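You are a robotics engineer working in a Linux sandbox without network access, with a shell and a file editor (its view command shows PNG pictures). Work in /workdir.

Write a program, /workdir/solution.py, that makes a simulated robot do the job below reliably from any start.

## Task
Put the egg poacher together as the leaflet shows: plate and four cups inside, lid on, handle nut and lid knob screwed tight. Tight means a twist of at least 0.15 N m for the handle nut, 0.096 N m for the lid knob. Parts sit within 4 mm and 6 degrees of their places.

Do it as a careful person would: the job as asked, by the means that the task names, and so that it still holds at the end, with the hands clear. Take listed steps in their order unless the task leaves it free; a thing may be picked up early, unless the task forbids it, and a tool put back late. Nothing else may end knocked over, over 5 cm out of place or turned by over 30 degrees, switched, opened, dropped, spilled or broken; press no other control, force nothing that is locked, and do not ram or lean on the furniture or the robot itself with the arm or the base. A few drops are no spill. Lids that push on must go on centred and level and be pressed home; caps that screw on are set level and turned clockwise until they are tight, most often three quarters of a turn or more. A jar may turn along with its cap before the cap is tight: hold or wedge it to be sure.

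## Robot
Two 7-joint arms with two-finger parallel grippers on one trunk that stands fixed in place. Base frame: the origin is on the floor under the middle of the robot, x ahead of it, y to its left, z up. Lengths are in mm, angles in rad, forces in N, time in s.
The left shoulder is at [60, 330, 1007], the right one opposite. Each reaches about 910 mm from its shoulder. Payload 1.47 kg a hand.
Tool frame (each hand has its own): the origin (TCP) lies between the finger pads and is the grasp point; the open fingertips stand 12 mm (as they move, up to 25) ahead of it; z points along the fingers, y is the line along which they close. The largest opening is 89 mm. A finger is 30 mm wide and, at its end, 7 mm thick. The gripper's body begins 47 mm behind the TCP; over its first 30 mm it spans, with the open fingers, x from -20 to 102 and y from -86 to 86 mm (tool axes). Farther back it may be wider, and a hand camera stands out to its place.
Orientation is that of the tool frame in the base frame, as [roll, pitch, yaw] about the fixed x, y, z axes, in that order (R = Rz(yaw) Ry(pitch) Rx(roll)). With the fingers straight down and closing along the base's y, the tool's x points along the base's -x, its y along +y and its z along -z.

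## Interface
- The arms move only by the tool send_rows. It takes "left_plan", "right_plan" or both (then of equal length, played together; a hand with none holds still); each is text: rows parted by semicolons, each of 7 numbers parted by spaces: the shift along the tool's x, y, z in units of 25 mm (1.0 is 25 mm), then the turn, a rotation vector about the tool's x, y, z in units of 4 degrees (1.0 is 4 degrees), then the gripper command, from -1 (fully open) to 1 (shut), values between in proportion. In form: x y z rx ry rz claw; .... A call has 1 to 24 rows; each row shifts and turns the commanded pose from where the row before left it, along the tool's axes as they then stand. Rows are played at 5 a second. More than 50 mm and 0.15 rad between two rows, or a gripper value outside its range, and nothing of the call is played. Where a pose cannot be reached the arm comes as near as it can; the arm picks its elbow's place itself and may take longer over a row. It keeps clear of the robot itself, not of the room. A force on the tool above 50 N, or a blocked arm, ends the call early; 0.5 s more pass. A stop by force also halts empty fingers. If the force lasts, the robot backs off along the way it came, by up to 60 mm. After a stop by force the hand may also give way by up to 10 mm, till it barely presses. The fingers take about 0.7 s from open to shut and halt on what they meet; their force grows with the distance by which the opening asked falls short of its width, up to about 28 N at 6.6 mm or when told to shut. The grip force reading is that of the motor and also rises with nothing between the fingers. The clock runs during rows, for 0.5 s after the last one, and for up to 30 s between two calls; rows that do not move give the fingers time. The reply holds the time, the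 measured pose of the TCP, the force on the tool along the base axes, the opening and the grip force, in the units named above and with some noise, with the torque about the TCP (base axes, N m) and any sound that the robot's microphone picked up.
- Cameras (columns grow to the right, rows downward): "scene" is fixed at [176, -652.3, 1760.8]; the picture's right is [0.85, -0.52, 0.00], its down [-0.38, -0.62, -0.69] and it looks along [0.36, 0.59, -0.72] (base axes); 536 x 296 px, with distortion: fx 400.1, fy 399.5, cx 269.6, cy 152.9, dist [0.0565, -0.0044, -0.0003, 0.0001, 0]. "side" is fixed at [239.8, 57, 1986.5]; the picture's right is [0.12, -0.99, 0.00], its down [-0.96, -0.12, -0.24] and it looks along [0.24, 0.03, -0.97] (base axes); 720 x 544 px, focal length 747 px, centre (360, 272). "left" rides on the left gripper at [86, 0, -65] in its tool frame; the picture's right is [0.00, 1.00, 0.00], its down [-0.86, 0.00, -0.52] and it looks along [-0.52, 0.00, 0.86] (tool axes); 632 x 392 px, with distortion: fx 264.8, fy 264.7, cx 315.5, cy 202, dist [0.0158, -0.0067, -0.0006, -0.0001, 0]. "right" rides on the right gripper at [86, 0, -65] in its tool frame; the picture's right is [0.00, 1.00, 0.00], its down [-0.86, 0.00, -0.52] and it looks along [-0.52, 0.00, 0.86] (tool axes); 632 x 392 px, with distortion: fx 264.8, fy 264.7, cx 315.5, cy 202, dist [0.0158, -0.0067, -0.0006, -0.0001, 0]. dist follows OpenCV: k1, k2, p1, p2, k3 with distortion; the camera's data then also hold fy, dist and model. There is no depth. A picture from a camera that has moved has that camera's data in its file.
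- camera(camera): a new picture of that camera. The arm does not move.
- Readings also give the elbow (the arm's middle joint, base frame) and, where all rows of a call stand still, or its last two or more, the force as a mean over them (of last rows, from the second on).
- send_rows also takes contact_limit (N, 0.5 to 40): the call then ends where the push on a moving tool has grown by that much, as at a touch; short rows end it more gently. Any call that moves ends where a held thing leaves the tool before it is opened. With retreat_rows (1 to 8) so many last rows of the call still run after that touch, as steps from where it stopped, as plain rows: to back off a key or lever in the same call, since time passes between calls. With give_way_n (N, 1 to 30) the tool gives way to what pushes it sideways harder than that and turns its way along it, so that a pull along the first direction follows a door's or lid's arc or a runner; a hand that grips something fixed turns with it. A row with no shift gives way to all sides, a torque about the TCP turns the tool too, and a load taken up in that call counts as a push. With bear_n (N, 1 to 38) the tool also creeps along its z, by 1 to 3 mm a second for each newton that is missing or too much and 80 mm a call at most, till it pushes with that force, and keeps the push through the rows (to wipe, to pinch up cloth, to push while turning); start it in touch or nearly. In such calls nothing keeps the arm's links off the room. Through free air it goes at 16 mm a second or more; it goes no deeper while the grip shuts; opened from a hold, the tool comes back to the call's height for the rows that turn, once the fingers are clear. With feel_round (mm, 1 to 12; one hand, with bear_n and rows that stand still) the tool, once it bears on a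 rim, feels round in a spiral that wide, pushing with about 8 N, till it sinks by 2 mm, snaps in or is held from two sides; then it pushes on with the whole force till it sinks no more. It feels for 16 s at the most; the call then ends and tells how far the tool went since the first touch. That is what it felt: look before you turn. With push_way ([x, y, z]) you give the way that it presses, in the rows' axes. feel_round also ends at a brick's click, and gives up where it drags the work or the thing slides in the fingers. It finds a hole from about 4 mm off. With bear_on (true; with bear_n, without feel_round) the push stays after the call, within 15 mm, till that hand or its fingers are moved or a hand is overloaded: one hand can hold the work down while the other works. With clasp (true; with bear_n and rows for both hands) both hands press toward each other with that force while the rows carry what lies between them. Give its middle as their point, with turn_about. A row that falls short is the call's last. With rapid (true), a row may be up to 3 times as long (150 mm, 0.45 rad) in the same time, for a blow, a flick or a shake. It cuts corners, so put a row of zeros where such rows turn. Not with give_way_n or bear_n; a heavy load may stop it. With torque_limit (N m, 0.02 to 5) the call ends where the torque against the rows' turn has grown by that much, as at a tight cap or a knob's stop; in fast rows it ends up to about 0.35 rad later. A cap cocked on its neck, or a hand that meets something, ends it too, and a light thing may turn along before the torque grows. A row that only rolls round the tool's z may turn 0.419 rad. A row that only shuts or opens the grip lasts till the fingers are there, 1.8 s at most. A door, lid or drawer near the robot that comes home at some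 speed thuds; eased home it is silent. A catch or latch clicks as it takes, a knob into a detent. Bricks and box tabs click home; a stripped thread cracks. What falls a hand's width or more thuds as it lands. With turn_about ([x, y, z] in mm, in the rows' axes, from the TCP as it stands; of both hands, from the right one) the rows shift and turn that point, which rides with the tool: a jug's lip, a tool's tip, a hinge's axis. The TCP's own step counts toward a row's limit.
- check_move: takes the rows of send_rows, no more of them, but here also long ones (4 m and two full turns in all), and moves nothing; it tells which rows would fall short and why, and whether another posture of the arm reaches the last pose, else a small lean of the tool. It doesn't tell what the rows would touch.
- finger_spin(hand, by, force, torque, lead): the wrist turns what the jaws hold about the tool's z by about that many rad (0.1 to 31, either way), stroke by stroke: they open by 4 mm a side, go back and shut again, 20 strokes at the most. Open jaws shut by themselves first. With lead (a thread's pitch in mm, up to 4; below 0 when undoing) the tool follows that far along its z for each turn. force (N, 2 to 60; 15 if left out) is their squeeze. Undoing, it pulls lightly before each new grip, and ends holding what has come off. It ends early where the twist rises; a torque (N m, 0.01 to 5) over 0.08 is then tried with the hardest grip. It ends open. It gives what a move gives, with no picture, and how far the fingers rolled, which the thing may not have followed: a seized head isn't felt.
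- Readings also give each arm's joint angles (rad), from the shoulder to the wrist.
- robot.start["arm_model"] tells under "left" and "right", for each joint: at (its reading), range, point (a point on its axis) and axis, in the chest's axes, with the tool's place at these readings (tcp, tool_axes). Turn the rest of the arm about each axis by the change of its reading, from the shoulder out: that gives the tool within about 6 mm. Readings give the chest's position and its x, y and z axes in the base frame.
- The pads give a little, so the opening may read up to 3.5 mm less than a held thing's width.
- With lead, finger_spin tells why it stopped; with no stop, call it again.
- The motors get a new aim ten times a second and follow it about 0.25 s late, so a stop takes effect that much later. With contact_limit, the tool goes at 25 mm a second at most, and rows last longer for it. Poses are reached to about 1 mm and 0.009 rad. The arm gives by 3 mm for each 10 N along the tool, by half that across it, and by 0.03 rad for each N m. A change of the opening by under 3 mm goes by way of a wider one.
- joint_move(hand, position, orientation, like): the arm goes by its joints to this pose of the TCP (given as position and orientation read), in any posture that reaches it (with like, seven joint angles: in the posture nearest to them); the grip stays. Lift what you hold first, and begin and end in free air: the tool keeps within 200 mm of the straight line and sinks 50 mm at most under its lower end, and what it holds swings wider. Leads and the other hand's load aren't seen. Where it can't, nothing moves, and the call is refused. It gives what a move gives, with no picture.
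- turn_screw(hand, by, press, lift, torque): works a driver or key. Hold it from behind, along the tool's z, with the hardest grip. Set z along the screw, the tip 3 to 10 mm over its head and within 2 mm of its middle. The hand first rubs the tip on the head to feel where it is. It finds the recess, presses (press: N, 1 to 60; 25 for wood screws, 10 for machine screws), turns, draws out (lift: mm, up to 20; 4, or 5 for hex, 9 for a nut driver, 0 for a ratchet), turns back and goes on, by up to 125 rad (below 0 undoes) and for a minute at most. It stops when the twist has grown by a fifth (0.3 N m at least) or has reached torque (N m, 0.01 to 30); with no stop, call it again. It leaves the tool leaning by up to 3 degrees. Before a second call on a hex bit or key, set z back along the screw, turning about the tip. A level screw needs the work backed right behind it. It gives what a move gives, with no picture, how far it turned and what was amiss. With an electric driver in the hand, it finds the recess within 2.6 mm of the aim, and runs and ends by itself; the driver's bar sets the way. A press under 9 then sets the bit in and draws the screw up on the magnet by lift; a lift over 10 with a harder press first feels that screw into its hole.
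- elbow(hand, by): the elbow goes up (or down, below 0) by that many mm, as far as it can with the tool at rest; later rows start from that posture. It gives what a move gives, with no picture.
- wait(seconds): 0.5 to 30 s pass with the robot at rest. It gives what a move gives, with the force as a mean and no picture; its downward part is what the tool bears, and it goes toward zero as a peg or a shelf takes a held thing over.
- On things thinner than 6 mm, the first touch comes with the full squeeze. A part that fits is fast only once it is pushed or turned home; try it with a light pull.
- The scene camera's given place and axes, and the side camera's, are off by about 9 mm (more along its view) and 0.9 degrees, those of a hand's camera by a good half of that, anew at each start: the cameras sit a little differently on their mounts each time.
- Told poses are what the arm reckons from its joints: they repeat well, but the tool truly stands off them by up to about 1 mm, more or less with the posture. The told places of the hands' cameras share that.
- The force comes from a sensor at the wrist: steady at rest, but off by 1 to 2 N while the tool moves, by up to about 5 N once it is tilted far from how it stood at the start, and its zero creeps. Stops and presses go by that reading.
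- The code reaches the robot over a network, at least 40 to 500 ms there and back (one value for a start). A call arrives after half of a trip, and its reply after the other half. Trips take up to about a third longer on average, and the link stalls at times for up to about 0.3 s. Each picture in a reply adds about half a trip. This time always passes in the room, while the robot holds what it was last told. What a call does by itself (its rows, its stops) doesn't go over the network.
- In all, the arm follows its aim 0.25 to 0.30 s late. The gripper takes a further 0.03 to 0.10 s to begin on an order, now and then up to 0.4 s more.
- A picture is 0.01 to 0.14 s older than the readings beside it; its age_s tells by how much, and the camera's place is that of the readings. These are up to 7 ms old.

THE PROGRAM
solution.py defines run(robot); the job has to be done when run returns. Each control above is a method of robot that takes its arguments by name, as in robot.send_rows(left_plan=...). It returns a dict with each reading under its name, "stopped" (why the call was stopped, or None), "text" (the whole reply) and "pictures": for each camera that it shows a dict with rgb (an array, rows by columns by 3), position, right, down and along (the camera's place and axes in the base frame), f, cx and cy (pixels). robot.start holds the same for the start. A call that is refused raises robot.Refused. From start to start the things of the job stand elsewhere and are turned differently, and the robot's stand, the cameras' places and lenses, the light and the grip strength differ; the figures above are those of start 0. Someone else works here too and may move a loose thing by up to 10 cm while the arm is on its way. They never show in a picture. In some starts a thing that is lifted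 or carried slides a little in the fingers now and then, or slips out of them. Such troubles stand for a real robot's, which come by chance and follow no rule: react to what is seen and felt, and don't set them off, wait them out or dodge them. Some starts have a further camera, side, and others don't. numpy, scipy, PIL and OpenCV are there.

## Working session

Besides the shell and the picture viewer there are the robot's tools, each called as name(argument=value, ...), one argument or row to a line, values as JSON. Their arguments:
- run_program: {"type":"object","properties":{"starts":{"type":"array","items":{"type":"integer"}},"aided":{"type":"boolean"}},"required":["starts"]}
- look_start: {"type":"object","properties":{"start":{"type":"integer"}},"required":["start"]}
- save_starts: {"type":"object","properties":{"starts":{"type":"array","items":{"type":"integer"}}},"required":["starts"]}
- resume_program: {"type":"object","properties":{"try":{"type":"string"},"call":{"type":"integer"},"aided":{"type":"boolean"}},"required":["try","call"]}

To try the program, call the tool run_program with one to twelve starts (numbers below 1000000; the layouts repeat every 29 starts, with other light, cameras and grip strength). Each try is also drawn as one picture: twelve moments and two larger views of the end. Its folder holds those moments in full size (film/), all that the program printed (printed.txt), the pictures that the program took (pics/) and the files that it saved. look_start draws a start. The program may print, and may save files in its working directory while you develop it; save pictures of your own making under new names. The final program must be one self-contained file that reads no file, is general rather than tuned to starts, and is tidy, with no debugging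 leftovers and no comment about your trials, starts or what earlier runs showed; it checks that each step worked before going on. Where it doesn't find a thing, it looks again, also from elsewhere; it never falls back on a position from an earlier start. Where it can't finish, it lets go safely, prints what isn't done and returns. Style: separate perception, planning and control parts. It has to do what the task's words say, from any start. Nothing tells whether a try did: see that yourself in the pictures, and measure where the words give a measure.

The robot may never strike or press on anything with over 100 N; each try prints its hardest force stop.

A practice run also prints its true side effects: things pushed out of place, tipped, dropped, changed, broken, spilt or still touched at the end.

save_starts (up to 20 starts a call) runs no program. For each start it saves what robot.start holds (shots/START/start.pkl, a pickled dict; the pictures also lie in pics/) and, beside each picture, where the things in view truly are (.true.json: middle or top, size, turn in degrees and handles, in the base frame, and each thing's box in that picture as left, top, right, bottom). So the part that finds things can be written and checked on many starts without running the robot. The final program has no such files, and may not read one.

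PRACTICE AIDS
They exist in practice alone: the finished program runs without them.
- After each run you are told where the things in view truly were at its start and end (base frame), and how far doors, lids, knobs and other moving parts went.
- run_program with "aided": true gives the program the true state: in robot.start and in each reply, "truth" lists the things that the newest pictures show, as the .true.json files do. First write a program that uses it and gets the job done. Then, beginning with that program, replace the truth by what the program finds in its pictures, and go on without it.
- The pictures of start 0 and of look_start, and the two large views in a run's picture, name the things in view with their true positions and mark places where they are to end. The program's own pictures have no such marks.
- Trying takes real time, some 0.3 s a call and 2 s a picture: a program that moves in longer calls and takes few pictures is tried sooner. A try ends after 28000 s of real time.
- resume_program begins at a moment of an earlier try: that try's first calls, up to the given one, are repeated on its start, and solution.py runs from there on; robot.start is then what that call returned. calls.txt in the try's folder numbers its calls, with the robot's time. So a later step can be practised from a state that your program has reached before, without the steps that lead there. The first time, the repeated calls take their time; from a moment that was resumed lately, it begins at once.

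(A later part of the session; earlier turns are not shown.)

```bash
cd /workdir; cat dev/exp/trace.py; cat dev/parts/40_job.py
```

```text
import pickle, time, traceback, os
np.set_printoptions(suppress=True,precision=1,linewidth=250)
LOG=open('log.txt','w'); NC=[0]; NP=[0]; LINK=[None]; SHOTS=[]; TRUTH={}; DEPTH=[0]; JOB=[None]
def log(*a): print(f'{NC[0]:4d}/{NP[0]:3d}'+' '*DEPTH[0],*a,file=LOG,flush=True)
NAMES={PAN:'poacher pan',HANDLE:'pan handle',NUT:'handle nut',PLATE:'cup plate',CUP:'egg cup',LID:'poacher lid',KNOB:'lid knob'}
def ps(p): return f'{p.p} y{p.yaw/DEG:.0f} t{p.tilt/DEG:.1f}'
def vs_truth(part,pose):
    T=[t for t in LINK[0].readings.get('truth',[]) if t['name']==NAMES[part]]; m=pose@part.middle
    if not T: return ''
    t=min(T,key=lambda t:norm(m-t['centre'])); return f"| err {m-t['centre']} y{t['yaw']:.0f} t{t['tilt']:.0f}"
def show(v):
    if isinstance(v,Fit): return f'fit {ps(v.pose)} s{v.score:.2f} n{v.count} ch{v.change[:3]}{v.change[3:]/DEG} '+((f'c{colour_share(v.views,v.shape,v.pose):.2f} ' if v.shape.colour else '')+vs_truth(v.shape,v.pose) if v.shape in NAMES else vs_truth(PAN,v.pose))
    if isinstance(v,Transfer):
        t=v.goal@v.grip.pose; return f'<{v.arm.side} c{v.cost:.1f} gap{v.gap} w{v.grip.hold.width} g{v.grip.pose.p} lean{180-t.tilt/DEG:.0f} tw{v.arm.chain.twist(t)/DEG:.0f} -> {ps(v.goal)}>'
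    if isinstance(v,Thing): return v.part.name
    if isinstance(v,Step): return 'step '+v.part.name
    if isinstance(v,Arm): return v.side
    if isinstance(v,Pose): return ps(v)
    return ''
_call=Link.call
def call(self,control,**kw):
    LINK[0]=self; r=_call(self,control,**kw); NC[0]+=1
    side=kw.get('hand') or kw.get('camera') or ('left' if 'left_plan' in kw else 'right')
    if control=='camera': self.last=r['pictures'][side]; NP[0]+=1
    elif control=='check_move':
        if 'every row is in reach' not in r['text']: log('  CHECK',r['text'][:200].replace('\n',' '))
    elif r['stopped'] or control in('finger_spin','joint_move') or 'bear_n' in kw or 'out of reach' in r['text']:
        log('  .',control,{k:v for k,v in kw.items() if k in('by','contact_limit','bear_n')},str(r['stopped']).replace('the force on the tool changed by as much as was asked','touch').split('; the comm')[0].replace('stopped in ','')[:110],'OUT OF REACH'*('out of reach' in r['text']),r.get('fingers rolled',''),'p',np.array(r[side+'_position']),'F',r[side+'_ft_force'],'Tz',r[side+'_wrist_torque'][2],'op',r[side+'_opening'])
    for l in r['text'].split('\n'):
        if 'sound' in l or 'heard' in l: log('  SOUND',l[:150])
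    return r
Link.call=call
def state(job):
    sc=job.scene; idx=lambda h: None if h is None else (h.side if isinstance(h,Arm) else sc.things.index(h))
    return dict(board=sc.board.matrix,leaflet=sc.leaflet.matrix,things=[(t.part.name,t.pose.matrix,idx(t.host)) for t in sc.things])
_view=Arm.view
def view(self):
    v=_view(self); p=dict(self.link.last); p['rgb']=cv2.imencode('.png',p['rgb'])[1]
    p.update(opening=self.opening,side=self.side,mount=self.mount,truth=self.link.readings.get('truth'),state=state(JOB[0]) if JOB[0] else None,n=NP[0],tool=self.pose.matrix)
    pickle.dump(p,open('views.pkl','ab')); return v
Arm.view=view
def trace(owner,name,after=None,before=True):
    f=getattr(owner,name) if owner else globals()[name]
    def g(*a,**k):
        head=name+' '+' '.join(filter(None,[show(v) for v in a if before or isinstance(v,Thing)]))
        if before: log(head)
        DEPTH[0]+=1; t0=time.process_time()
        try: r=f(*a,**k)
        except Trouble as e:
            if not hasattr(e,'seen'): log('TROUBLE',e); e.seen=1
            raise
        finally: DEPTH[0]-=1
        dt=time.process_time()-t0
        if after or not before: log(' =',head if not before else name,show(r) or ('None' if r is None and not after else ''),after(*a) if after else '','%.0fs'%dt if dt>6 else '')
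        return r
    setattr(owner,name,g) if owner else globals().update({name:g})
for n in ('refind','track','refind_assembly'): trace(None,n,before=False)
for n in ('locate','_search'): trace(Lookout,n)
for n in ('put_down','hand_over','slide','screw'): trace(Hands,n)
trace(Hands,'grasp',lambda s,t,p:f'op {p.arm.opening} local {(p.grip.pose@t.local).p}')
trace(Hands,'seat',lambda s,t,p,st:f'at {t.pose.p-p.goal.p} F {p.arm.force}',before=False)
for n in ('parking','handover','putting_down'): trace(TransferPlanner,n,before=False)
trace(Job,'_check',lambda s,a,t,st,*_:'misfit %s'%(np.array(st.misfit(t.local))/[1,1,DEG]),before=False)
_persist=Job._persist
def persist(self,action,*a):
    JOB[0]=self; link=self.arms[0].link
    if action.__name__=='_prepare':
        log('board',ps(self.scene.board),[a.offset for a in self.arms])
        for t in self.scene.things: log('  ',t.part.name,ps(t.pose))
    self.arms[0].play([self.arms[0].aim])
    pickle.dump(dict(state(self),readings={k:v for k,v in link.readings.items() if k!='pictures'},arms=[(a.offset,a.mount,a.aim.matrix,a.asked_opening) for a in self.arms],n=NC[0],np=NP[0]),open(f'state{NC[0]}.pkl','wb'))
    log('=====',action.__name__,*map(show,a),'t=%.0f'%link.readings['time']); return _persist(self,action,*a)
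Job._persist=persist
_run=run
def run(robot):
    try: _run(robot)
    except Exception: log(traceback.format_exc()); print(traceback.format_exc()[-600:])
    log('END t=%.0f cpu=%.0f'%(LINK[0].readings['time'],time.process_time()))
# ======================================================================================
# The job
# ======================================================================================

class Job:
    """Follows the leaflet, checking each step and trying it again if need be."""

    ATTEMPTS = 8

    def __init__(self, robot):
        link = Link(robot)
        self.arms = [Arm(link, side) for side in SIDES]
        self.scene = survey(self.arms)
        self.mover = Mover(self.scene, self.arms)
        self.lookout = Lookout(self.scene, self.arms, self.mover)
        self.hands = Hands(self.scene, self.mover, self.lookout)
        self.done = []

    def assemble(self):
        self._persist(self._prepare)
        for step in STEPS:
            for _ in self.scene.all(step.part):
                self._persist(self._fit, step)

    def _persist(self, action, *arguments):
        for attempts_left in reversed(range(self.ATTEMPTS)):
            try:
                self.empty_hands()
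                return action(*arguments)
            except Trouble as trouble:
                self.lookout.assembly_seen_by = None
                for arm in self.arms:
                    if not arm.at_home:
                        arm.back_off()
                if not attempts_left:
                    raise
                print(f"Trying again: {trouble}.")

    def empty_hands(self):
        for arm in self.arms:
            for thing in self.scene.riders(arm):
                self._put_down(arm, thing)

    def _planner(self, thing, step=None):
        return TransferPlanner(self.scene, self.arms, thing, step)

    def _prepare(self):
        """Draws the pan within reach, and clears the place under its handle."""
        pan = self.scene.the(PAN)
        stud = pan.pose @ (PAN_STUD + 70 * Z)
        self.lookout.measure_assembly(nearest_arm(self.arms, stud), stud)
        plan = self._planner(pan).sliding()
        if plan:
            self.lookout.assembly_seen_by = None
            self.hands.slide(pan, plan)
        for thing in self.scene.without(pan, self.scene.the(HANDLE)).things:
            if cKDTree(handle_place(self.scene)[:, :2]).query(thing.points[:, :2])[0].min() < 10:
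                self.lookout.locate(thing)
                self._park(thing)

    def _put_down(self, arm, thing, step=None):
        goal = self._planner(thing, step).putting_down(arm, arm.grip)
        if goal is None:
            raise Trouble(f"there is no place to put the {thing.part.name} down")
        self.hands.put_down(arm, thing, goal)

    def _park(self, thing, step=None):
        """Stands a thing upright on a free spot, by way of the other hand if it lies too far over."""
        planner = self._planner(thing, step)
        plan = planner.parking()
        if plan:
            self.hands.pick(thing, plan)
            self.hands.put_down(plan.arm, thing, plan.goal)
            return
        plans = planner.handover()
        if plans is None:
            raise Trouble(f"no way was found to take the {thing.part.name}")
        self.hands.hand_over(thing, *plans)
        self._put_down(plans[1].arm, thing, step)

    def _plan_fitting(self, thing, step):
        """Finds the thing and a way to fit it, parking it first where that makes it easier."""
        for most_cost in (4, DEAD_END, DEAD_END):
            self.lookout.locate(thing)
            plan = self._planner(thing, step).fitting()
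            if plan and plan.cost < most_cost:
                return plan
            self._park(thing, step)
        raise Trouble(f"no way was found to fit the {thing.part.name}")

    def _fit(self, step):
        host = self.scene.the(step.host)
        thing = min((thing for thing in self.scene.all(step.part) if thing not in self.done),
                    key=lambda thing: level_distance(thing.middle, host.middle))
        if thing.host is not host:
            arm = self._put_on(thing, host, step)
        elif step.thread:
            arm = self._screw_again(thing, step)
        else:
            arm = nearest_arm(self.arms, thing.middle)
        self._check(arm, thing, step)
        self.done.append(thing)

    def _put_on(self, thing, host, step):
        plan = self._plan_fitting(thing, step)
        if self.lookout.assembly_seen_by is not plan.arm:
            seat = host.pose.inverse() @ plan.goal
            self.lookout.measure_assembly(plan.arm, plan.goal.p)
            plan.goal = host.pose @ seat
        self.hands.pick(thing, plan)
        self.hands.seat(thing, plan, step)
        self.hands.release(plan.arm, thing, Pose(thing.pose.p, plan.goal.R).at_height(plan.goal.p[2] + step.thread), host)
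        if step.thread:
            self.hands.screw(thing, plan, step)
        else:
            plan.arm.back_off()
        return plan.arm

    def _screw_again(self, thing, step):
        self._check(nearest_arm(self.arms, thing.middle), thing, step, step.thread)
        plan = self._planner(thing, step).fitting()
        if plan is None:
            raise Trouble(f"the {thing.part.name} is out of reach")
        self.hands.approach(thing, plan)
        self.hands.screw(thing, plan, step)
        return plan.arm

    def _check(self, arm, thing, step, may_stand_off=0.0):
        """Looks whether the thing sits on its seat; if not, it counts as loose again."""
        views = self.lookout.measure_assembly(arm, thing.pose.p)
        fit = track(views, self.scene, thing, (1.5, 1.5, 1.5 + step.thread / 3, 3, 3, 3), thing.pose)
        thing.pose = fit.pose
        aside, above, turn = step.misfit(thing.local)
        if not convincing(fit) or aside > 3 or above > 3.5 + step.thread or turn > (10 if thing.part in SAGGING else 5) * DEG:
            thing.attach(None)
        if thing.host is None or step.thread and above > 2 + may_stand_off:
            raise Trouble(f"the {thing.part.name} does not sit right")

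    def stand_clear(self):
        """Puts down what is still held, and takes the hands back to where they began."""
        for arm in self.arms:
            with contextlib.suppress(Trouble):
                self.empty_hands()
                self.mover.go_home(arm)
        for arm in self.arms:
            with contextlib.suppress(Trouble):
                self.mover.travel(arm, arm.first_pose, alone=False)


def run(robot):
    job = Job(robot)
    try:
        job.assemble()
    except Trouble as trouble:
        undone = [thing.part.name for step in STEPS for thing in job.scene.all(step.part) if thing not in job.done]
        print(f"Not fitted: {', '.join(undone)}; {trouble}.")
    job.stand_clear()
```

```bash
cd /workdir/dev/parts; cat 00_head.py 05_models.py 06_hand.py 07_steps.py 15_scene.py 16_track.py
```

```text
"""Assembles the egg poacher as its leaflet shows, with two arms and their hand cameras."""
import contextlib
import copy
import itertools
from dataclasses import dataclass
from functools import cache, cached_property

import cv2
import numpy as np
from scipy.spatial import cKDTree
from scipy.spatial.transform import Rotation

# ======================================================================================
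# Geometry (mm and rad, base frame unless stated)
# ======================================================================================

X, Y, Z = np.eye(3)
DEG = np.pi / 180
SIDES = ("left", "right")


def norm(v):
    return np.linalg.norm(v, axis=-1)


def unit(v):
    v = np.asarray(v, float)
    return v / np.maximum(norm(v), 1e-12)[..., None]


def wrap(angle, period=2 * np.pi):
    return (angle + period / 2) % period - period / 2


def azimuth(v):
    return np.arctan2(v[..., 1], v[..., 0])


def towards(angle):
    """Level unit vector(s) with that azimuth."""
    return np.stack([np.cos(angle), np.sin(angle), np.zeros_like(angle, float)], -1)


def level_distance(a, b):
    return norm((a - b)[..., :2])


def full_circle(count):
    return np.arange(count) * 2 * np.pi / count


def rotation(vector):
    return cv2.Rodrigues(np.asarray(vector, float))[0]


def rotvec(matrix):
    return Rotation.from_matrix(matrix).as_rotvec()


def swing(a, b):
    """Rotation vector of the shortest turn from direction a to direction b."""
    axis = np.cross(a, b)
    if norm(axis) < 1e-9 and a @ b < 0:
        return unit(np.cross(a, X if abs(a[0]) < 0.9 else Y)) * np.pi
    return unit(axis) * np.arctan2(norm(axis), a @ b)


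class Pose:
    """A rigid frame: origin p and axes in the columns of R."""

    def __init__(self, p=(0, 0, 0), R=np.eye(3)):
        self.p, self.R = np.array(p, float), np.array(R, float)

    @classmethod
    def upright(cls, p, yaw=0.0):
        return cls(p, rotation(Z * yaw))

    def __matmul__(self, other):
        if isinstance(other, Pose):
            return Pose(self.p + self.R @ other.p, self.R @ other.R)
        return self.p + np.asarray(other, float) @ self.R.T

    def inverse(self):
        return Pose(-self.p @ self.R, self.R.T)

    def shifted(self, shift):
        return Pose(self.p + shift, self.R)

    def at_height(self, z):
        return Pose([self.p[0], self.p[1], z], self.R)

    def turned(self, vector, about=None):
        about = self.p if about is None else about
        turn = rotation(vector)
        return Pose(about + turn @ (self.p - about), turn @ self.R)

    def backed(self, distance):
        return self @ Pose(-distance * Z)

    def angle_to(self, other):
        return norm(rotvec(self.R.T @ other.R))

    matrix = property(lambda self: np.block([[self.R, self.p[:, None]], [np.zeros(3), 1]]))
    x = property(lambda self: self.R[:, 0])
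    y = property(lambda self: self.R[:, 1])
    z = property(lambda self: self.R[:, 2])
    yaw = property(lambda self: azimuth(self.x))
    tilt = property(lambda self: np.arccos(np.clip(self.R[2, 2], -1, 1)))


def tool_axes(heading, lean=(0, 0, 0)):
    """Fingers down with the camera on the side of `heading`, then leant by a rotation vector."""
    return rotation(lean) @ rotation(Z * heading) @ np.diag([1.0, -1.0, -1.0])


def heading_and_lean(axes):
    lean = swing(-Z, axes[:, 2])
    return azimuth(rotation(-lean) @ axes[:, 0]), lean


def lean_towards(direction, angle):
    """The lean that makes the fingers point that much along a level direction."""
    return unit(np.cross(-Z, direction)) * angle
def warmth(rgb):
    """Above 0.2 on wood, below 0 on the blue board."""
    return (rgb[..., 0] - rgb[..., 2]) / (rgb[..., 0] + rgb[..., 2] + 10)


def tint(rgb):
    """About zero on both the counter and the board, above zero on yellow, below it on red-brown."""
    unclipped = np.clip((252 - rgb[..., 0]) / 12, 0, 1)
    return unclipped * (np.log(rgb + 6) @ np.float32([-1.7, 2.7, -1.0]))


def yellowness(rgb):
    return np.clip(tint(rgb) / 0.6, 0, 1)


def brownness(rgb):
    return np.clip(1 - abs(tint(rgb) + 0.4) / 0.4, 0, 1)


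def blackness(rgb):
    return np.clip(1 - abs(warmth(rgb)) / 0.4, 0, 1) * np.clip(1.3 - rgb.mean(-1) / 130, 0, 1)


USUAL_BOARD_HEIGHT, BOARD_THICKNESS, BOARD_BEVEL = 750.0, 10.0, 1.6
COUNTER_FRONT = 250.0
BOARD_HALF = np.array([150.0, 420.0])
BOARD_RIBS = [Shape(2, block((-114, -76), 5, (0, 12)).moved(Pose(y * Y))) for y in (-215, -345)]
LEAFLET = Shape(8, block((0, 300), 210, (-2, 0)).moved(Pose(R=rotation(-60 * DEG * Y))))

PAN_STUD, THREAD_PITCH = 128 * X, 1.0
PLATE_HOLES = [Pose.upright(49 * towards(angle), angle) for angle in full_circle(4) + 45 * DEG]

PAN = Part("pan", 3,
           Round((0, 0), (83, 0), (83, 46), (90, 46), (90.4, 75), (86.2, 75), (86.2, 49.5), (80, 49.5), (80, 4), (0, 4)),
           block((90, 141), 11.2, (58, 62)), block((122, 134), 6, (62, 74.6)),
           Round((0, 74.6), (3, 74.6), (3, 92), (0, 92), frame=Pose(PAN_STUD)),
           outline=75, tilts=[(0, 1)], holds=[Hold((0, 87.6, 68), 5.6, 8)])
HANDLE = Part("handle", 2,
              Round((0, 38), (8.3, 38), (11.7, 46), (11.7, 160), (7.8, 168), (0, 168),
                    frame=Pose(R=rotation(90 * DEG * Y))),
              Square((8, -7.5), (12.9, -7.5), (12.9, 7.5), (6.45, 7.5), (6.15, -5.5)), block((12.9, 38), 7.8, (-4.2, 4.2)),
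              outline=0, tilts=[(0, 2)], colour=brownness, axis=X,
              holds=[Hold((0, 0, 0), 26, 6, sides=2), Hold((95, 0, 0), 23.4, 8, for_fitting=False),
                     Hold((135, 0, 0), 23.4, 8, for_fitting=False)])
NUT = Part("handle nut", 1.5, Round((2.75, 0), (7.5, 0), (7.5, 5), (11.2, 6), (11.2, 14.8), (2.75, 14.8)),
           outline=13, tilts=[(0, 1), (58, 20), (180, 1)], colour=yellowness,
           holds=[Hold((0, 0, 10.5), 22.4, 5.5), Hold((0, 0, 2), 15, 2.5, for_fitting=False)])
PLATE = Part("plate", 3.5, Round((0, 0), (85, 0), (85, 2), (6.8, 2), (6.4, 22.5), (0, 22.5)),
             *[hole_rim(25.7, hole.p + 2 * Z) for hole in PLATE_HOLES],
             outline=2, tilts=[(0, 1), (4.5, 8)], period=np.pi / 2, holds=[Hold((0, 0, 14), 14, 9)])
CUP = Part("cup", 2.5, Round((0, 0), (17.5, 0), (23.5, 25.5), (29.5, 25.5), (29.5, 28.4), (22.2, 28.4), (15.5, 2), (0, 2)),
           block((24.3, 27.5), 8.5, (28.4, 46)),
           outline=26, tilts=[(0, 1), (20, 12), (69, 30), (162, 12)], colour=yellowness,
           holds=[Hold((0, 0, 27), 57.6, 4, squeeze=6), Hold((0, 0, 8), 39, 5, for_fitting=False)])
LID = Part("lid", 3, Round((0, 0), (83, 0), (83, 7), (90.6, 7), (90.6, 9.7), (82.1, 9.9), (81, 8), (80, 10.3), (11, 25), (10.6, 39.3),
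                           (3, 39.3), (3, 52), (0, 52)),
           outline=9, tilts=[(0, 1), (4.5, 8)], holds=[Hold((0, 0, 34), 22, 6)])
KNOB = Part("lid knob", 2, Round((0, 12), (3.2, 12), (3.2, 0), (11, 0), (11, 14), (18.9, 17), (18.9, 25.5), (10, 29.3), (0, 30)),
            outline=23, tilts=[(0, 1), (65, 24), (180, 1)], colour=blackness,
            holds=[Hold((0, 0, 21.5), 37.4, 7.5), Hold((0, 0, 5), 22, 5, for_fitting=False)])
CAMERA_ON_TOOL = Pose((86, 0, -65), rotation(-31.14 * DEG * Y) @ rotation(90 * DEG * Z))
FINGER_OFFSET = np.array([0, 0.4, 0])
OPEN_FINGER_EDGES = np.array([[(-14.8, 44.45, 5), (-14.8, 44.45, -16)], [(10, 44.45, 11), (-10, 44.45, 11)],
                              [(16, 51.05, 7), (16, 51.05, -3)], [(14, 50, 11.7), (14, 47, 11.7)]])


def tip_reach(opening):
    """How far the fingertips stand ahead of the TCP; they swing on 55 mm links."""
    return np.sqrt(55.0 ** 2 - (opening / 2 - 8.1) ** 2) - 29.5


def finger_outlines(opening):
    """Corner points (tool frame) of convex pieces that cover the fingers in a hand camera's picture."""
    tip, pieces = tip_reach(opening), []
    for sign in (1, -1):
        for stations in (((0, 0, 8), (34, 0, 13)), ((32, -1, 13), (38, -4, 25), (60, -22, 30))):
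            pieces.append(np.array([(x, sign * (opening / 2 + y), tip - back)
                                    for back, *span in stations for y in span for x in (-16, 16)]))
    return pieces


@cache
def hand_boxes(width, opening):
    """Boxes (tool frame) round all that the hand sweeps as it comes in at that opening and shuts to that width."""
    tip, half = tip_reach(width), opening / 2
    fingers = [[(-15, width / 2, -50), (15, half + 7, tip)], [(-17, width / 2, -50), (17, half + 16, tip - 8)]]
    mirrored = [[(low[0], -high[1], low[2]), (high[0], -low[1], high[2])] for low, high in fingers]
    behind = [[(back, -wide, end), (front, wide, start)] for back, front, wide, start, end in (
        (-17, 17, half + 28, tip - 43, -80), (-10, 10, half + 42, tip - 54, -90), (-10, 10, 54 + 0.72 * half, tip - 61, -100),
        (-26, 36, 53, -46, -150), (-59, 0, 20, -77, -120), (36, 110, 15, -62, -125), (-42, 42, 52, -100, -280))]
    return np.array(fingers + mirrored + behind, float)


def box_points(boxes, per_edge=2):
    """A lattice of points through each box; just the corners by default."""
    shares = np.indices((per_edge,) * 3).reshape(3, -1).T / (per_edge - 1)
    return (boxes[:, :1] + shares * (boxes[:, 1:] - boxes[:, :1])).reshape(-1, 3)


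def any_within(points, boxes, margin):
    low, high = boxes[:, 0] - margin, boxes[:, 1] + margin
    points = points[((points > low.min(0)) & (points < high.max(0))).all(1)]
    return any(((points > a) & (points < b)).all(1).any() for a, b in zip(low, high))
@dataclass(frozen=True)
class Step:
    """A step of the leaflet: a part goes straight down onto one of the seats on its host.

    It may first touch `entry` above the seat, and is on its way in once it is within `slack` of
    it; `push` is the most force that this takes. A part with a `thread` is then screwed down
    by that length and tightened with the `twist` (N m), under a `press` (N) that keeps its host still.
    """

    part: Part
    host: Part
    seats: tuple
    entry: float
    slack: float
    push: float
    thread: float = 0.0
    twist: float = 0.0
    press: float = 0.0

    hover = property(lambda self: self.entry + 10)

    def free_seats(self, scene):
        host = scene.the(self.host)
        taken = [thing.local.p for thing in scene.all(self.part) if thing.host is host]
        return [host.pose @ seat for seat in self.seats if all(norm(seat.p - place) > 20 for place in taken)]

    def misfit(self, local):
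        """How far a pose in the host's frame is beside and above the nearest seat, and turned from it."""
        misses = [(level_distance(local.p, seat.p), local.p[2] - seat.p[2],
                   local.angle_to(seat) if self.part.features else local.tilt) for seat in self.seats]
        return min(misses, key=lambda miss: miss[0] + 10 * miss[2])


def seats_round(point, count):
    return tuple(Pose.upright(point, yaw) for yaw in full_circle(count))


SAGGING = (HANDLE, NUT)
HANDLE_STEP = Step(HANDLE, PAN, (Pose(PAN_STUD + 69.5 * Z),), entry=30, slack=4, push=6)
STEPS = [HANDLE_STEP,
         Step(NUT, PAN, seats_round(PAN_STUD + 77.5 * Z, 12), entry=14.5, slack=10, push=3, thread=6.5, twist=0.19),
         Step(PLATE, PAN, seats_round(49.5 * Z, 4), entry=26, slack=4, push=4),
         Step(CUP, PLATE, tuple(hole.shifted(-23 * Z) for hole in PLATE_HOLES), entry=25, slack=9, push=3),
         Step(LID, PAN, seats_round(68 * Z, 12), entry=8, slack=3.5, push=6),
         Step(KNOB, LID, seats_round(40 * Z, 12), entry=12, slack=7.5, push=3, thread=3, twist=0.135, press=13)]
class Thing:
    """A part and where it is: loose on the counter, or riding on a host (a thing or an arm)."""

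    def __init__(self, part, pose):
        self.part, self.host, self.local = part, None, pose

    @property
    def pose(self):
        return self.host.pose @ self.local if self.host else self.local

    @pose.setter
    def pose(self, pose):
        self.local = self.host.pose.inverse() @ pose if self.host else pose

    middle = property(lambda self: self.pose @ self.part.body.middle)
    points = property(lambda self: self.pose @ self.part.surface)

    def attach(self, host):
        pose, self.host = self.pose, host
        self.pose = pose


class Skyline:
    """The heights of a cloud of points, spread sideways by 20 mm or more."""

    LOW, CELL, SIZE = np.array([100, -1000]), 10, (120, 200)

    def __init__(self, points, floor):
        self.heights = np.full(self.SIZE, floor, float)
        np.maximum.at(self.heights, self._cells(points), points[:, 2])
        self.heights = cv2.dilate(self.heights, np.ones((5, 5)))

    def _cells(self, points):
        return tuple(np.clip((points[:, :2] - self.LOW) // self.CELL, 0, np.subtract(self.SIZE, 1)).astype(int).T)

    def shortfall(self, points):
        """How far the points would have to rise to be above it."""
        return (self.heights[self._cells(points)] - points[:, 2]).max()


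class Screen:
    """Tells which lines of sight a cloud of points blocks."""

    LOW, CELL, SIZE = np.array([100, -1000, 650]), 6, (200, 334, 100)

    def __init__(self, points):
        self.filled = np.zeros(self.SIZE, bool)
        self.filled[self._cells(points)] = True

    def _cells(self, points):
        return tuple(np.clip((points - self.LOW) / self.CELL, 0, np.subtract(self.SIZE, 1)).astype(int).T)

    def hides(self, points, eye):
        sight = points[:, None] + np.arange(11, 180, 4)[:, None] * unit(eye - points)[:, None]
        return self.filled[self._cells(sight)].any(0)


class Scene:
    """The counter with the board, the leaflet and the things that have been found."""

    AREA = np.array([(-400, -590), (310, 590)])

    def __init__(self, board, leaflet):
        self.board, self.leaflet, self.things = board, leaflet, []
        self.middle = board @ np.append(self.AREA.mean(0), 0)
        stand = [leaflet @ (LEAFLET.surface * [1, 1, share]) for share in (1, 0.7, 0.4)]
        self.fixtures = np.vstack(stand + [board @ rib.surface for rib in BOARD_RIBS])

    def all(self, part):
        return [thing for thing in self.things if thing.part is part]

    def the(self, part):
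        return self.all(part)[0]

    def riders(self, host):
        """The things that ride on the host, and those that ride on them."""
        return [rider for thing in self.things if thing.host is host for rider in [thing] + self.riders(thing)]

    def without(self, *things):
        twin = copy.copy(self)
        twin.things = [thing for thing in self.things if thing not in things]
        return twin

    @property
    def points(self):
        return np.vstack([self.fixtures] + [thing.points for thing in self.things])

    def skyline(self, least_height):
        return Skyline(self.points, self.board.p[2] + least_height)

    def ground(self, points, margin=0.0):
        """The height of the board or the counter under the points, with the board taken that much larger."""
        on_board = (abs(self.board.inverse() @ points)[..., :2] < BOARD_HALF + margin).all(-1)
        return self.board.p[2] - BOARD_THICKNESS * ~on_board

    def support(self, points, margin=0.0):
        """The same with the board's ribs."""
        height, local = self.ground(points, margin), self.board.inverse() @ points
        for rib in BOARD_RIBS:
            on_rib = ((local > rib.box[0] - margin) & (local < rib.box[1] + margin))[..., :2].all(-1)
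            height = height + on_rib * rib.box[1, 2]
        return height

    def plausibility(self, part, pose):
        """1 for a part that would lie still like that; less if it would topple, float or be sunk in."""
        points = pose @ part.surface
        gaps = points[:, 2] - self.support(points, 4)
        off = max(gaps.min(), (self.ground(points, -4) - points[:, 2]).max(), 0)
        feet = cv2.convexHull(np.float32(points[gaps < max(gaps.min(), 0) + 2.5, :2]))
        steady = cv2.pointPolygonTest(feet, (pose @ part.body.middle)[:2], True) > -6
        return (1 if steady else 0.75) * (0.6 + 0.4 / (1 + (off / 3) ** 2))

    def may_hold(self, points):
        """Whether the middle of a further thing could be over these points."""
        local = (self.board.inverse() @ points)[..., :2]
        free = ((local > self.AREA[0]) & (local < self.AREA[1])).all(-1)
        behind = self.leaflet.inverse() @ points
        free &= (behind[..., 0] < 0) | (abs(behind[..., 1]) > LEAFLET.box[1, 1])
        for thing in self.things:
            local = thing.pose.inverse() @ (points * [1, 1, 0] + thing.middle * Z)
            free &= (norm(local - np.clip(local, *thing.part.box)) > 5 if thing.part is HANDLE
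                     else level_distance(points, thing.middle) > thing.part.body.box[1, 0] + 5)
        return free
SEARCH_ORDER = (PAN, PLATE, LID, CUP, HANDLE, KNOB, NUT)
WHOLE_COUNTER = np.array([355, 590, 0])


def fit_at(views, part, place, scene, last_seen=None):
    """Identifies a part in those of the views that show its place best."""
    nearest = best_views(views, place.at_height(scene.ground(place.p) + part.box[1, 2]).p, 6 if part is PAN else 3)
    return identify(nearest or views[:1], part, place, scene, last_seen)


def read_scene(views, board):
    """Everything on the counter, as views from high above show it."""
    scene = Scene(board, find_leaflet(views, board).pose)
    for part in SEARCH_ORDER:
        count = len(PLATE_HOLES) if part is CUP else 1
        for place in likely_places(views, part, scene, scene.middle, WHOLE_COUNTER, count):
            scene.things.append(Thing(part, fit_at(views, part, place, scene).pose))
    return scene


def unobstructed(views, scene, *things):
    """The views, knowing that all but these things may stand in the way."""
    screen = Screen(scene.without(*things).points)
    return [view.behind(screen) for view in views]


def refind(views, scene, thing):
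    """The best fit of a loose thing at or near the place where it was last seen, or None."""
    views, others = unobstructed(views, scene, thing), scene.without(thing)
    fits = [identify(views, thing.part, Pose.upright(thing.middle, thing.pose.yaw), others, thing.pose)]
    if not convincing(fits[0], 0.36):
        fits += [fit_at(views, thing.part, place, others) for place in likely_places(views, thing.part, others, thing.middle, 170, 2)]
    return max(filter(convincing, fits), key=lambda fit: fit.score, default=None)


def track(views, scene, thing, spread, frame=None):
    """Fits a thing again from about where it is thought to be."""
    return Fit(unobstructed(views, scene, thing), thing.part, thing.pose, spread, frame).search().polish()


def assembly_fit(views, scene, spread, pose=None):
    """A fit, not yet run, of the pan with all that is on it as one shape."""
    pan = scene.the(PAN)
    members = [pan] + scene.riders(pan)
    shape = Shape(3, *(solid.moved(pan.pose.inverse() @ member.pose) for member in members for solid in member.part.solids))
    return Fit(unobstructed(views, scene, *members), shape, pose or pan.pose, spread, Pose((pose or pan.pose).p))


def refind_assembly(views, scene):
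    """The pose of the pan with all that is on it, also after it has been pushed or turned."""
    pan = scene.the(PAN)
    fits = [assembly_fit(views, scene, (4, 4, 0.4, 0, 0, 5)).scan(blur=2).scan((5,)).search().polish()]
    if fits[0].score < 0.27:
        others = scene.without(pan, *scene.riders(pan))
        for place in likely_places(views, PAN, others, pan.pose.p, 260, 2):
            wide = assembly_fit(views, scene, (2, 2, 0.4, 0, 0, 2))
            poses = [Pose.upright(place.at_height(scene.ground(place.p, 60)).p, yaw) for yaw in full_circle(90)]
            pose = max(poses, key=lambda pose: evidence(*match(wide.views, wide.shape, pose, 2)))
            fits.append(assembly_fit(views, scene, (2, 2, 0.4, 0, 0, 2), pose).search().polish())
    return max(fits, key=lambda fit: fit.score)
```

```bash
cd /workdir/dev/parts; cat 20_kin.py 22_grips.py 24_plan.py
```

```text
class Kinematics:
    """One arm's chain, for judging reach and choosing postures."""

    REACH = 643.0

    def __init__(self, model, chest):
        self.zero = np.array(model["at"])
        self.limits = np.array(model["range"])
        self.points = chest @ np.array(model["point"])
        self.axes = unit(np.array(model["axis"]) @ chest.R.T)
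        self.tool = chest @ Pose(model["tcp"], np.array(model["tool_axes"]).T)
        self.shoulder = self.points[0]

    def forward(self, angles):
        """The tool's pose, and a point on and the direction of each joint's axis."""
        turn, shift = np.eye(3), np.zeros(3)
        points, axes = np.empty((7, 3)), np.empty((7, 3))
        for i in range(7):
            points[i], axes[i] = turn @ self.points[i] + shift, turn @ self.axes[i]
            turn = turn @ rotation(self.axes[i] * (angles[i] - self.zero[i]))
            shift = points[i] - turn @ self.points[i]
        return Pose(shift, turn) @ self.tool, points, axes

    def bearing(self, point):
        return azimuth(point - self.shoulder)

    def twist(self, pose):
        """The tool's heading from straight away from the shoulder; about the last joint's angle."""
        return wrap(heading_and_lean(pose.R)[0] - self.bearing(pose.p))

    def wrist(self, tcp, along):
        """About where the wrist's centre is when the tool stands there and points along that."""
        away = tcp - self.shoulder
        return tcp - 247 * along - 76 * unit(away - along * (away * along).sum(-1, keepdims=True))

    def strain(self, tools, most_lean=65 * DEG):
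        """How awkward each tool pose (4 x 4) is for the arm; infinite if it is beyond it."""
        tcp, along = tools[..., :3, 3], tools[..., :3, 2]
        lean = np.arccos(np.clip(-along[..., 2], -1, 1))
        heading = np.arctan2(tools[..., 1, 0] + tools[..., 0, 1], tools[..., 0, 0] - tools[..., 1, 1])
        twist, stretch = abs(wrap(heading - self.bearing(tcp))), norm(self.wrist(tcp, along) - self.shoulder)
        cost = (lean / (30 * DEG)) ** 2 + (twist / (125 * DEG)) ** 4 + np.maximum(stretch - self.REACH + 25, 0) ** 2 / 400
        return np.where((lean < most_lean) & (twist < 155 * DEG) & (stretch < self.REACH) & (stretch > 230), cost, np.inf)

    def drawn_in(self, pose):
        """The pose, shifted level towards the shoulder as far as is needed to reach it."""
        wrist = self.wrist(pose.p, pose.z) - self.shoulder
        excess = norm(wrist[:2]) - np.sqrt(self.REACH ** 2 - wrist[2] ** 2)
        return pose.shifted(-max(excess, 0) * towards(azimuth(wrist)))

    def path(self, start, goal, steps):
        """Poses on a straight line, turning the way round that the wrist can follow."""
        leans = [heading_and_lean(pose.R)[1] for pose in (start, goal)]
        headings = [self.twist(pose) + self.bearing(pose.p) for pose in (start, goal)]
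        return [Pose(start.p + t * (goal.p - start.p),
                     tool_axes(headings[0] + t * (headings[1] - headings[0]),
                               leans[0] + t * (leans[1] - leans[0])))
                for t in np.arange(1, steps + 1) / steps]

    def _step(self, angles, goal):
        tool, points, axes = self.forward(angles)
        miss = np.r_[(goal.p - tool.p) / 300, cv2.Rodrigues(goal.R @ tool.R.T)[0].ravel()]
        jacobian = np.vstack([np.cross(axes, tool.p - points).T / 300, axes.T])
        weighted = jacobian * [1, 1, 0.15, 1, 1, 1, 1]
        change = weighted.T @ np.linalg.solve(jacobian @ weighted.T + 2e-3 * np.eye(6), miss)
        change *= min(1.0, 0.5 / max(abs(change).max(), 1e-9))
        return np.clip(angles + change, self.limits[:, 0] + 0.3, self.limits[:, 1] - 0.3), norm(miss)

    def posture(self, goal):
        """Joint angles with the elbow up that reach the pose with room to spare, or None."""
        angles = np.array([0, 0, 0, 1.6, 0, 1.5, 0.0])
        angles[0] = self.bearing(goal.p - 250 * goal.z) * np.sign(self.axes[0, 2])
        for pose in self.path(self.forward(angles)[0], goal, 6):
            angles, _ = self._step(angles, pose)
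        for _ in range(14):
            angles, miss = self._step(angles, goal)
            if miss < 2e-3:
                return angles if abs(angles[2]) < 0.9 else None
        return None
HOVER = 50.0
DEAD_END = 20.0


@dataclass(frozen=True)
class Grip:
    """The tool's pose in a part's frame as it pinches one of its holds."""

    pose: Pose
    hold: Hold


class Grips:
    """All the ways to pinch a part: from each side, pitched about the closing line, off centre or shallow."""

    PITCHES = np.r_[-5, 5, np.arange(-170, 181, 10)] * DEG

    def __init__(self, part):
        self.all, costs, centred = [], [], []
        for hold in part.holds:
            for spin, pitch, aside, shallow in itertools.product(full_circle(hold.sides), self.PITCHES, (0, -8, 8), (0, 1)):
                frame = Pose(R=rotation(part.axis * spin)) @ Pose(hold.centre, rotation(Y * pitch) @ tool_axes(0))
                tip = hold.depth * (0.4 if shallow else 1)
                self.all.append(Grip(frame @ Pose(aside * X + (tip - tip_reach(hold.width)) * Z - FINGER_OFFSET), hold))
                costs.append(1.0 * bool(aside) + 2.0 * shallow)
                centred.append(not aside)
        self.matrices = np.array([grip.pose.matrix for grip in self.all])
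        self.tilts = np.arccos(np.clip(-self.matrices[:, 2, 2], -1, 1))
        self.costs = np.array(costs)
        self.for_fitting = np.array([grip.hold.for_fitting for grip in self.all])
        self.coaxial = np.array(centred) & (self.tilts < DEG)


grips_of = cache(Grips)


@cache
def fouls_part(part, grip):
    """Whether the hand would meet the part elsewhere than with its pads."""
    return any_within(grip.pose.inverse() @ part.surface, hand_boxes(grip.hold.width + 1, grip.hold.width + 6), -0.8)


class Site:
    """A place where an arm is to take or leave a part, among the things that stand near."""

    GAPS = ((20, 0.0), (12, 0.6), (6, 2.0))

    def __init__(self, scene, chain, pose):
        self.scene, self.chain, self.pose = scene, chain, pose
        self._rooms = {}

    @cached_property
    def obstacles(self):
        points = self.scene.points
        distance = level_distance(points, self.pose.p)
        return points[(distance < 450) & (points[:, 2] > self.pose.p[2] - 10 + (distance - 300).clip(0) / 4)]

    def _has_room(self, tool, width, gap):
        boxes = hand_boxes(width, width + gap)
        lattice = tool @ box_points(boxes, 3)
        if (lattice[:, 2] - self.scene.ground(lattice, 3)).min() < 0.9:
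            return False
        return not any_within(tool.inverse() @ self.obstacles, boxes - [HOVER * Z, 0 * Z], (gap / 5, gap / 5, 0.9))

    def room(self, grip):
        """The widest gap that the fingers can come in with, and a cost for its narrowness."""
        if grip not in self._rooms:
            tool = self.pose @ grip.pose
            gaps = (entry for entry in self.GAPS if self._has_room(tool, grip.hold.width, entry[0]))
            self._rooms[grip] = next(gaps, (0, np.inf))
        return self._rooms[grip]

    def in_reach(self, grip):
        tool = self.pose @ grip.pose
        wrist = self.chain.wrist(tool.p, tool.z)
        return (wrist[2] > self.scene.board.p[2] + 85 and norm(self.obstacles - wrist).min(initial=np.inf) > 85
                and self.chain.posture(tool) is not None)


def cheapest(costs, surcharge, patience=600):
    """The least total and its index, where `surcharge(*index)` is too dear to work out for all of them."""
    best = (np.inf, None)
    for flat in np.argsort(costs, axis=None)[:patience]:
        if costs.flat[flat] >= best[0] - 0.05:
            break
        index = np.unravel_index(flat, costs.shape)
        total = costs[index] + surcharge(*index, best[0] - 0.05 - costs[index])
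        if total < best[0]:
            best = (total, index)
    return best
@dataclass
class Transfer:
    """An arm takes a thing by a grip, with the fingers `gap` wider than it, to bring it to a goal."""

    arm: "Arm"
    grip: Grip
    gap: float
    goal: Pose
    cost: float


def best_of(plans):
    return min(filter(None, plans), key=lambda plan: plan.cost, default=None)


def nearest_arm(arms, point):
    return min(arms, key=lambda arm: level_distance(point, arm.chain.shoulder))


def handle_place(scene):
    """Points of the handle as it will stand out from the pan."""
    return scene.the(PAN).pose @ HANDLE_STEP.seats[0] @ HANDLE.surface


def hand_bulk(chain, tool):
    """Points through the open hand and round the wrist."""
    wrist = chain.wrist(tool.p, tool.z)
    return np.vstack([tool @ box_points(hand_boxes(20, 89), 4), box_points(np.array([[wrist - 60, wrist + 60]]), 3)])


def hands_clash(first, second):
    boxes = [hand_boxes(grip.hold.width, grip.hold.width + 16) for grip in (first, second)]
    between = first.pose.inverse() @ second.pose
    return (any_within(between @ box_points(boxes[1], 5), boxes[0], 3.5)
            or any_within(between.inverse() @ box_points(boxes[0], 5), boxes[1], 3.5))


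class TransferPlanner:
    """Plans how to move one thing on towards the seats of a step, in the scene as it is now."""

    def __init__(self, scene, arms, thing, step=None):
        self.scene, self.arms, self.step = scene.without(thing), arms, step
        self.part, self.pose, self.middle, self.grips = thing.part, thing.pose, thing.middle, grips_of(thing.part)
        self.seats = step.free_seats(scene) if step else []
        self.site = cache(lambda arm, pose, rise=0: Site(self.scene, arm.chain, pose.shifted(rise * Z)))

    def _transfer(self, arm, pose, allowed, goals, goal_costs=0.0, rises=(0, 20)):
        """The best grip, of those allowed, by which the arm gets the thing from that pose to one of the goals."""
        grips, start = self.grips, self.site(arm, pose)
        usable = np.flatnonzero(allowed & (grips.tilts < 65 * DEG))
        taking = (grips.costs + grips.tilts)[usable] + arm.chain.strain(pose.matrix @ grips.matrices[usable])
        leaving = np.max([[arm.chain.strain(goal.shifted(rise * Z).matrix @ grips.matrices[usable]) for goal in goals]
                          for rise in rises], 0)

        def surcharge(row, column, budget):
            grip, end = grips.all[usable[row]], self.site(arm, goals[column], rises[0])
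            if np.isinf(end.room(grip)[1]) or fouls_part(self.part, grip):
                return np.inf
            cost = start.room(grip)[1] + end.room(grip)[1] / 4
            return cost if cost < budget and end.in_reach(grip) and start.in_reach(grip) else np.inf

        cost, index = cheapest(taking[:, None] + leaving.T + goal_costs, surcharge, 600 * len(goals))
        if index is None:
            return None
        grip = grips.all[usable[index[0]]]
        return Transfer(arm, grip, start.room(grip)[0], goals[index[1]], cost)

    def fitting(self, pose=None):
        """How to take the thing, from where it lies or from that pose, straight to a seat."""
        allowed = self.grips.for_fitting & (self.grips.coaxial if self.step.twist else self.grips.tilts < 25 * DEG)
        return best_of(self._transfer(arm, pose or self.pose, allowed, self.seats, rises=(self.step.slack / 2, self.step.hover))
                       for arm in self.arms)

    def _parking_places(self, arm):
        """For one free spot after another, the handiest first: poses in which the thing stands level there."""
        near, radius = self.seats[0].p if self.seats else self.middle, self.part.box[1, 1]
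        taken = cKDTree(np.vstack([self.scene.points, handle_place(self.scene)])[:, :2])
        spots = Grid((320, -520), (740, 520), 20).points().reshape(-1, 3)
        spots[:, 2] = self.scene.ground(spots)
        stretches = [level_distance(spots, user.chain.shoulder) for user in (arm, nearest_arm(self.arms, near))]
        costs = ((level_distance(spots, self.middle) + level_distance(spots, near)) / 500
                 + np.maximum(70 + radius - taken.query(spots[:, :2])[0], 0) / 30
                 + sum((np.maximum(abs(stretch - 510) - 70, 0) / 60) ** 2 for stretch in stretches))
        costs[self.scene.ground(spots, radius + 20) != self.scene.ground(spots, -radius)] = np.inf

        def has_room(points):
            return (points[:, 0].min() > COUNTER_FRONT and taken.query(points[:, :2])[0].min() > 20
                    and np.ptp([self.scene.ground(points, margin) for margin in (0, 10)]) == 0)

        while np.isfinite(costs.min()):
            spot = spots[costs.argmin()]
            poses = [Pose.upright(spot, yaw) @ Pose(-self.part.middle * [1, 1, 0] - self.part.box[0, 2] * Z)
                     for yaw in full_circle(12)]
            poses = [pose for pose in poses if has_room(pose @ self.part.surface[::5])]
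            costs[level_distance(spots, spot) < (70 if poses else 25)] = np.inf
            if poses:
                yield poses

    def _onward_costs(self, poses):
        """What it would cost to fit the thing from each of these poses, which differ only in their yaw."""
        plans = [self.fitting(pose) for pose in (poses if self.part.features else poses[:1]) if self.step]
        return np.array([plan.cost if plan else DEAD_END for plan in plans] or [0.0])

    def parking(self):
        """How to stand the thing upright on a free spot from which it is then easy to fit."""
        plans = []
        for arm in self.arms:
            for goals in itertools.islice(self._parking_places(arm), 3):
                if self._transfer(arm, self.pose, True, goals):
                    plans.append(self._transfer(arm, self.pose, True, goals, self._onward_costs(goals)))
                    if plans[-1] and plans[-1].cost < DEAD_END:
                        break
        return best_of(plans)

    def putting_down(self, arm, grip):
        """Where the arm, which holds the thing by that grip, can stand it."""
        for goals in itertools.islice(self._parking_places(arm), 12):
            sites = [self.site(arm, goal) for goal in goals]
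            costs = np.array([arm.chain.strain((site.pose @ grip.pose).matrix) + site.room(grip)[1] for site in sites])
            if np.isfinite(costs.min()):
                _, index = cheapest(costs + self._onward_costs(goals), lambda i, _: 0 if sites[i].in_reach(grip) else np.inf)
                if index:
                    return goals[index[0]]
        return None

    def handover(self):
        """Two transfers that meet in the air, after which the second arm holds the thing from its top."""
        grips, giver = self.grips, nearest_arm(self.arms, self.middle)
        taker, start = next(arm for arm in self.arms if arm is not giver), self.site(giver, self.pose)
        taking = grips.costs + giver.chain.strain(self.pose.matrix @ grips.matrices)
        firsts, seconds = np.flatnonzero(np.isfinite(taking)), np.flatnonzero(grips.coaxial & (grips.costs == 0))
        lever = np.array([norm(grip.hold.centre - self.part.middle) / 100 for grip in grips.all])

        def surcharge(row, column, budget):
            first, second = grips.all[firsts[row]], grips.all[seconds[column]]
            if start.room(first)[1] >= budget or fouls_part(self.part, first) or hands_clash(first, second):
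                return np.inf
            return start.room(first)[1] if start.in_reach(first) and self._meeting({giver: first, taker: second}) else np.inf

        cost, index = cheapest((taking + lever)[firsts, None] + lever[seconds], surcharge, 4000)
        if index is None:
            return None
        first, second = grips.all[firsts[index[0]]], grips.all[seconds[index[1]]]
        meeting = self._meeting({giver: first, taker: second})
        return Transfer(giver, first, start.room(first)[0], meeting, cost), Transfer(taker, second, 16, meeting, cost)

    def _meeting(self, grips):
        """A pose of the thing, low in front of the robot, at which both arms can hold it by their grips."""
        left, right = (grips[arm].pose for arm in self.arms)
        across = Pose(R=rotation(swing(unit(left.z - right.z), -Y))) @ Pose(-(left.p + right.p) / 2)
        skyline, poses = self.scene.skyline(20), []

        def tools(pose, *backs):
            return [(arm.chain, (pose @ grip.pose).backed(back)) for arm, grip in grips.items() for back in backs]

        for x, roll in itertools.product((420, 480, 540), full_circle(12)):
            pose = Pose((x, 0, 0), rotation(Y * roll)) @ across
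            bulk = [hand_bulk(*tool) for tool in tools(pose, 0, HOVER)] + [pose @ self.part.surface]
            poses.append(pose.shifted((skyline.shortfall(np.vstack(bulk)) + 45) * Z))
        costs = [pose.p[2] / 30 + sum(chain.strain(tool.matrix, 100 * DEG) for chain, tool in tools(pose, 0)) for pose in poses]

        def surcharge(i, _):
            return 0 if all(chain.posture(tool) is not None for chain, tool in tools(poses[i], 0, 2 * HOVER)) else np.inf

        _, index = cheapest(np.array(costs), surcharge)
        return poses[index[0]] if index else None

    def sliding(self):
        """How to slide the pan so that a hand can stand straight over both its screws; None if it need not move."""
        others = cKDTree(self.scene.points[:, :2])
        screws = np.array([Pose(self.pose @ top, tool_axes(0)).matrix for top in (PAN_STUD + 160 * Z, 200 * Z)])
        for shift in sorted(Grid((-150, -150), (150, 150), 10).points().reshape(-1, 3), key=norm):
            strain = np.min([arm.chain.strain(Pose(shift).matrix @ screws) for arm in self.arms], 0).max()
            if strain < 1.2 and not shift.any():
                return None
            swept = np.vstack([self.pose.shifted(share * shift) @ PAN.surface for share in (0.5, 1)])
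            if strain < 0.5 and others.query(swept[:, :2])[0].min() > 4:
                in_line = abs(self.grips.matrices[:, :3, 1] @ self.pose.R.T @ unit(shift)) > 0.7
                return best_of(self._transfer(arm, self.pose, in_line, [self.pose.shifted(shift)]) for arm in self.arms)
        return None


def viewpoints(scene, arm, target, screen, distance, count):
    """Tool poses from which the hand's camera has the target in sight from unlike directions."""
    skyline, bearing, candidates, chosen = scene.skyline(45), arm.chain.bearing(target), [], []
    for twist, lean, aside in itertools.product(np.arange(-120, 121, 30) * DEG, np.arange(0, 46, 15) * DEG, (0, 0.3)):
        axes = Pose(R=tool_axes(bearing + twist, lean_towards(towards(bearing), lean)))
        camera = axes @ CAMERA_ON_TOOL
        tool = axes.shifted(target - distance * unit(camera.z - aside * camera.y) - camera.p)
        lift = max(skyline.shortfall(hand_bulk(arm.chain, tool)) + 15, 0)
        tool = tool.shifted(lift * Z)
        eye = tool @ CAMERA_ON_TOOL.p
        hidden = screen.hides(target + 12 * towards(full_circle(6)), eye).mean()
        cost = arm.chain.strain(tool.matrix) / 2 + lift / 40 + aside + 6 * hidden
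        if np.isfinite(cost):
            candidates.append((cost, tool, unit(eye - target)))
    while candidates and len(chosen) < count:
        candidates.sort(key=lambda c: c[0] + sum(5 * max(1 - norm(c[2] - other[2]) / 0.8, 0) for other in chosen))
        best = candidates.pop(0)
        if arm.chain.posture(best[1]) is not None:
            chosen.append(best)
    return sorted((tool for _, tool, _ in chosen), key=arm.chain.twist, reverse=bool(arm.chain.twist(arm.aim) > 0))


def route(scene, arm, goal):
    """Waypoints to the goal that keep the hand and its load just above everything on the way."""
    load = scene.riders(arm)
    skyline = scene.without(*[thing for thing in scene.things if isinstance(thing.host, Arm)]).skyline(45)
    top = -np.inf
    for pose in [arm.aim] + arm.chain.path(arm.aim, goal, 16):
        bulk = [hand_bulk(arm.chain, pose)] + [pose @ thing.local @ thing.part.surface for thing in load]
        top = max(top, pose.p[2] + skyline.shortfall(np.vstack(bulk)) + 14)
    return [arm.chain.drawn_in(pose.at_height(top)) for pose in (arm.aim, goal) if pose.p[2] < top - 3] + [goal]
```

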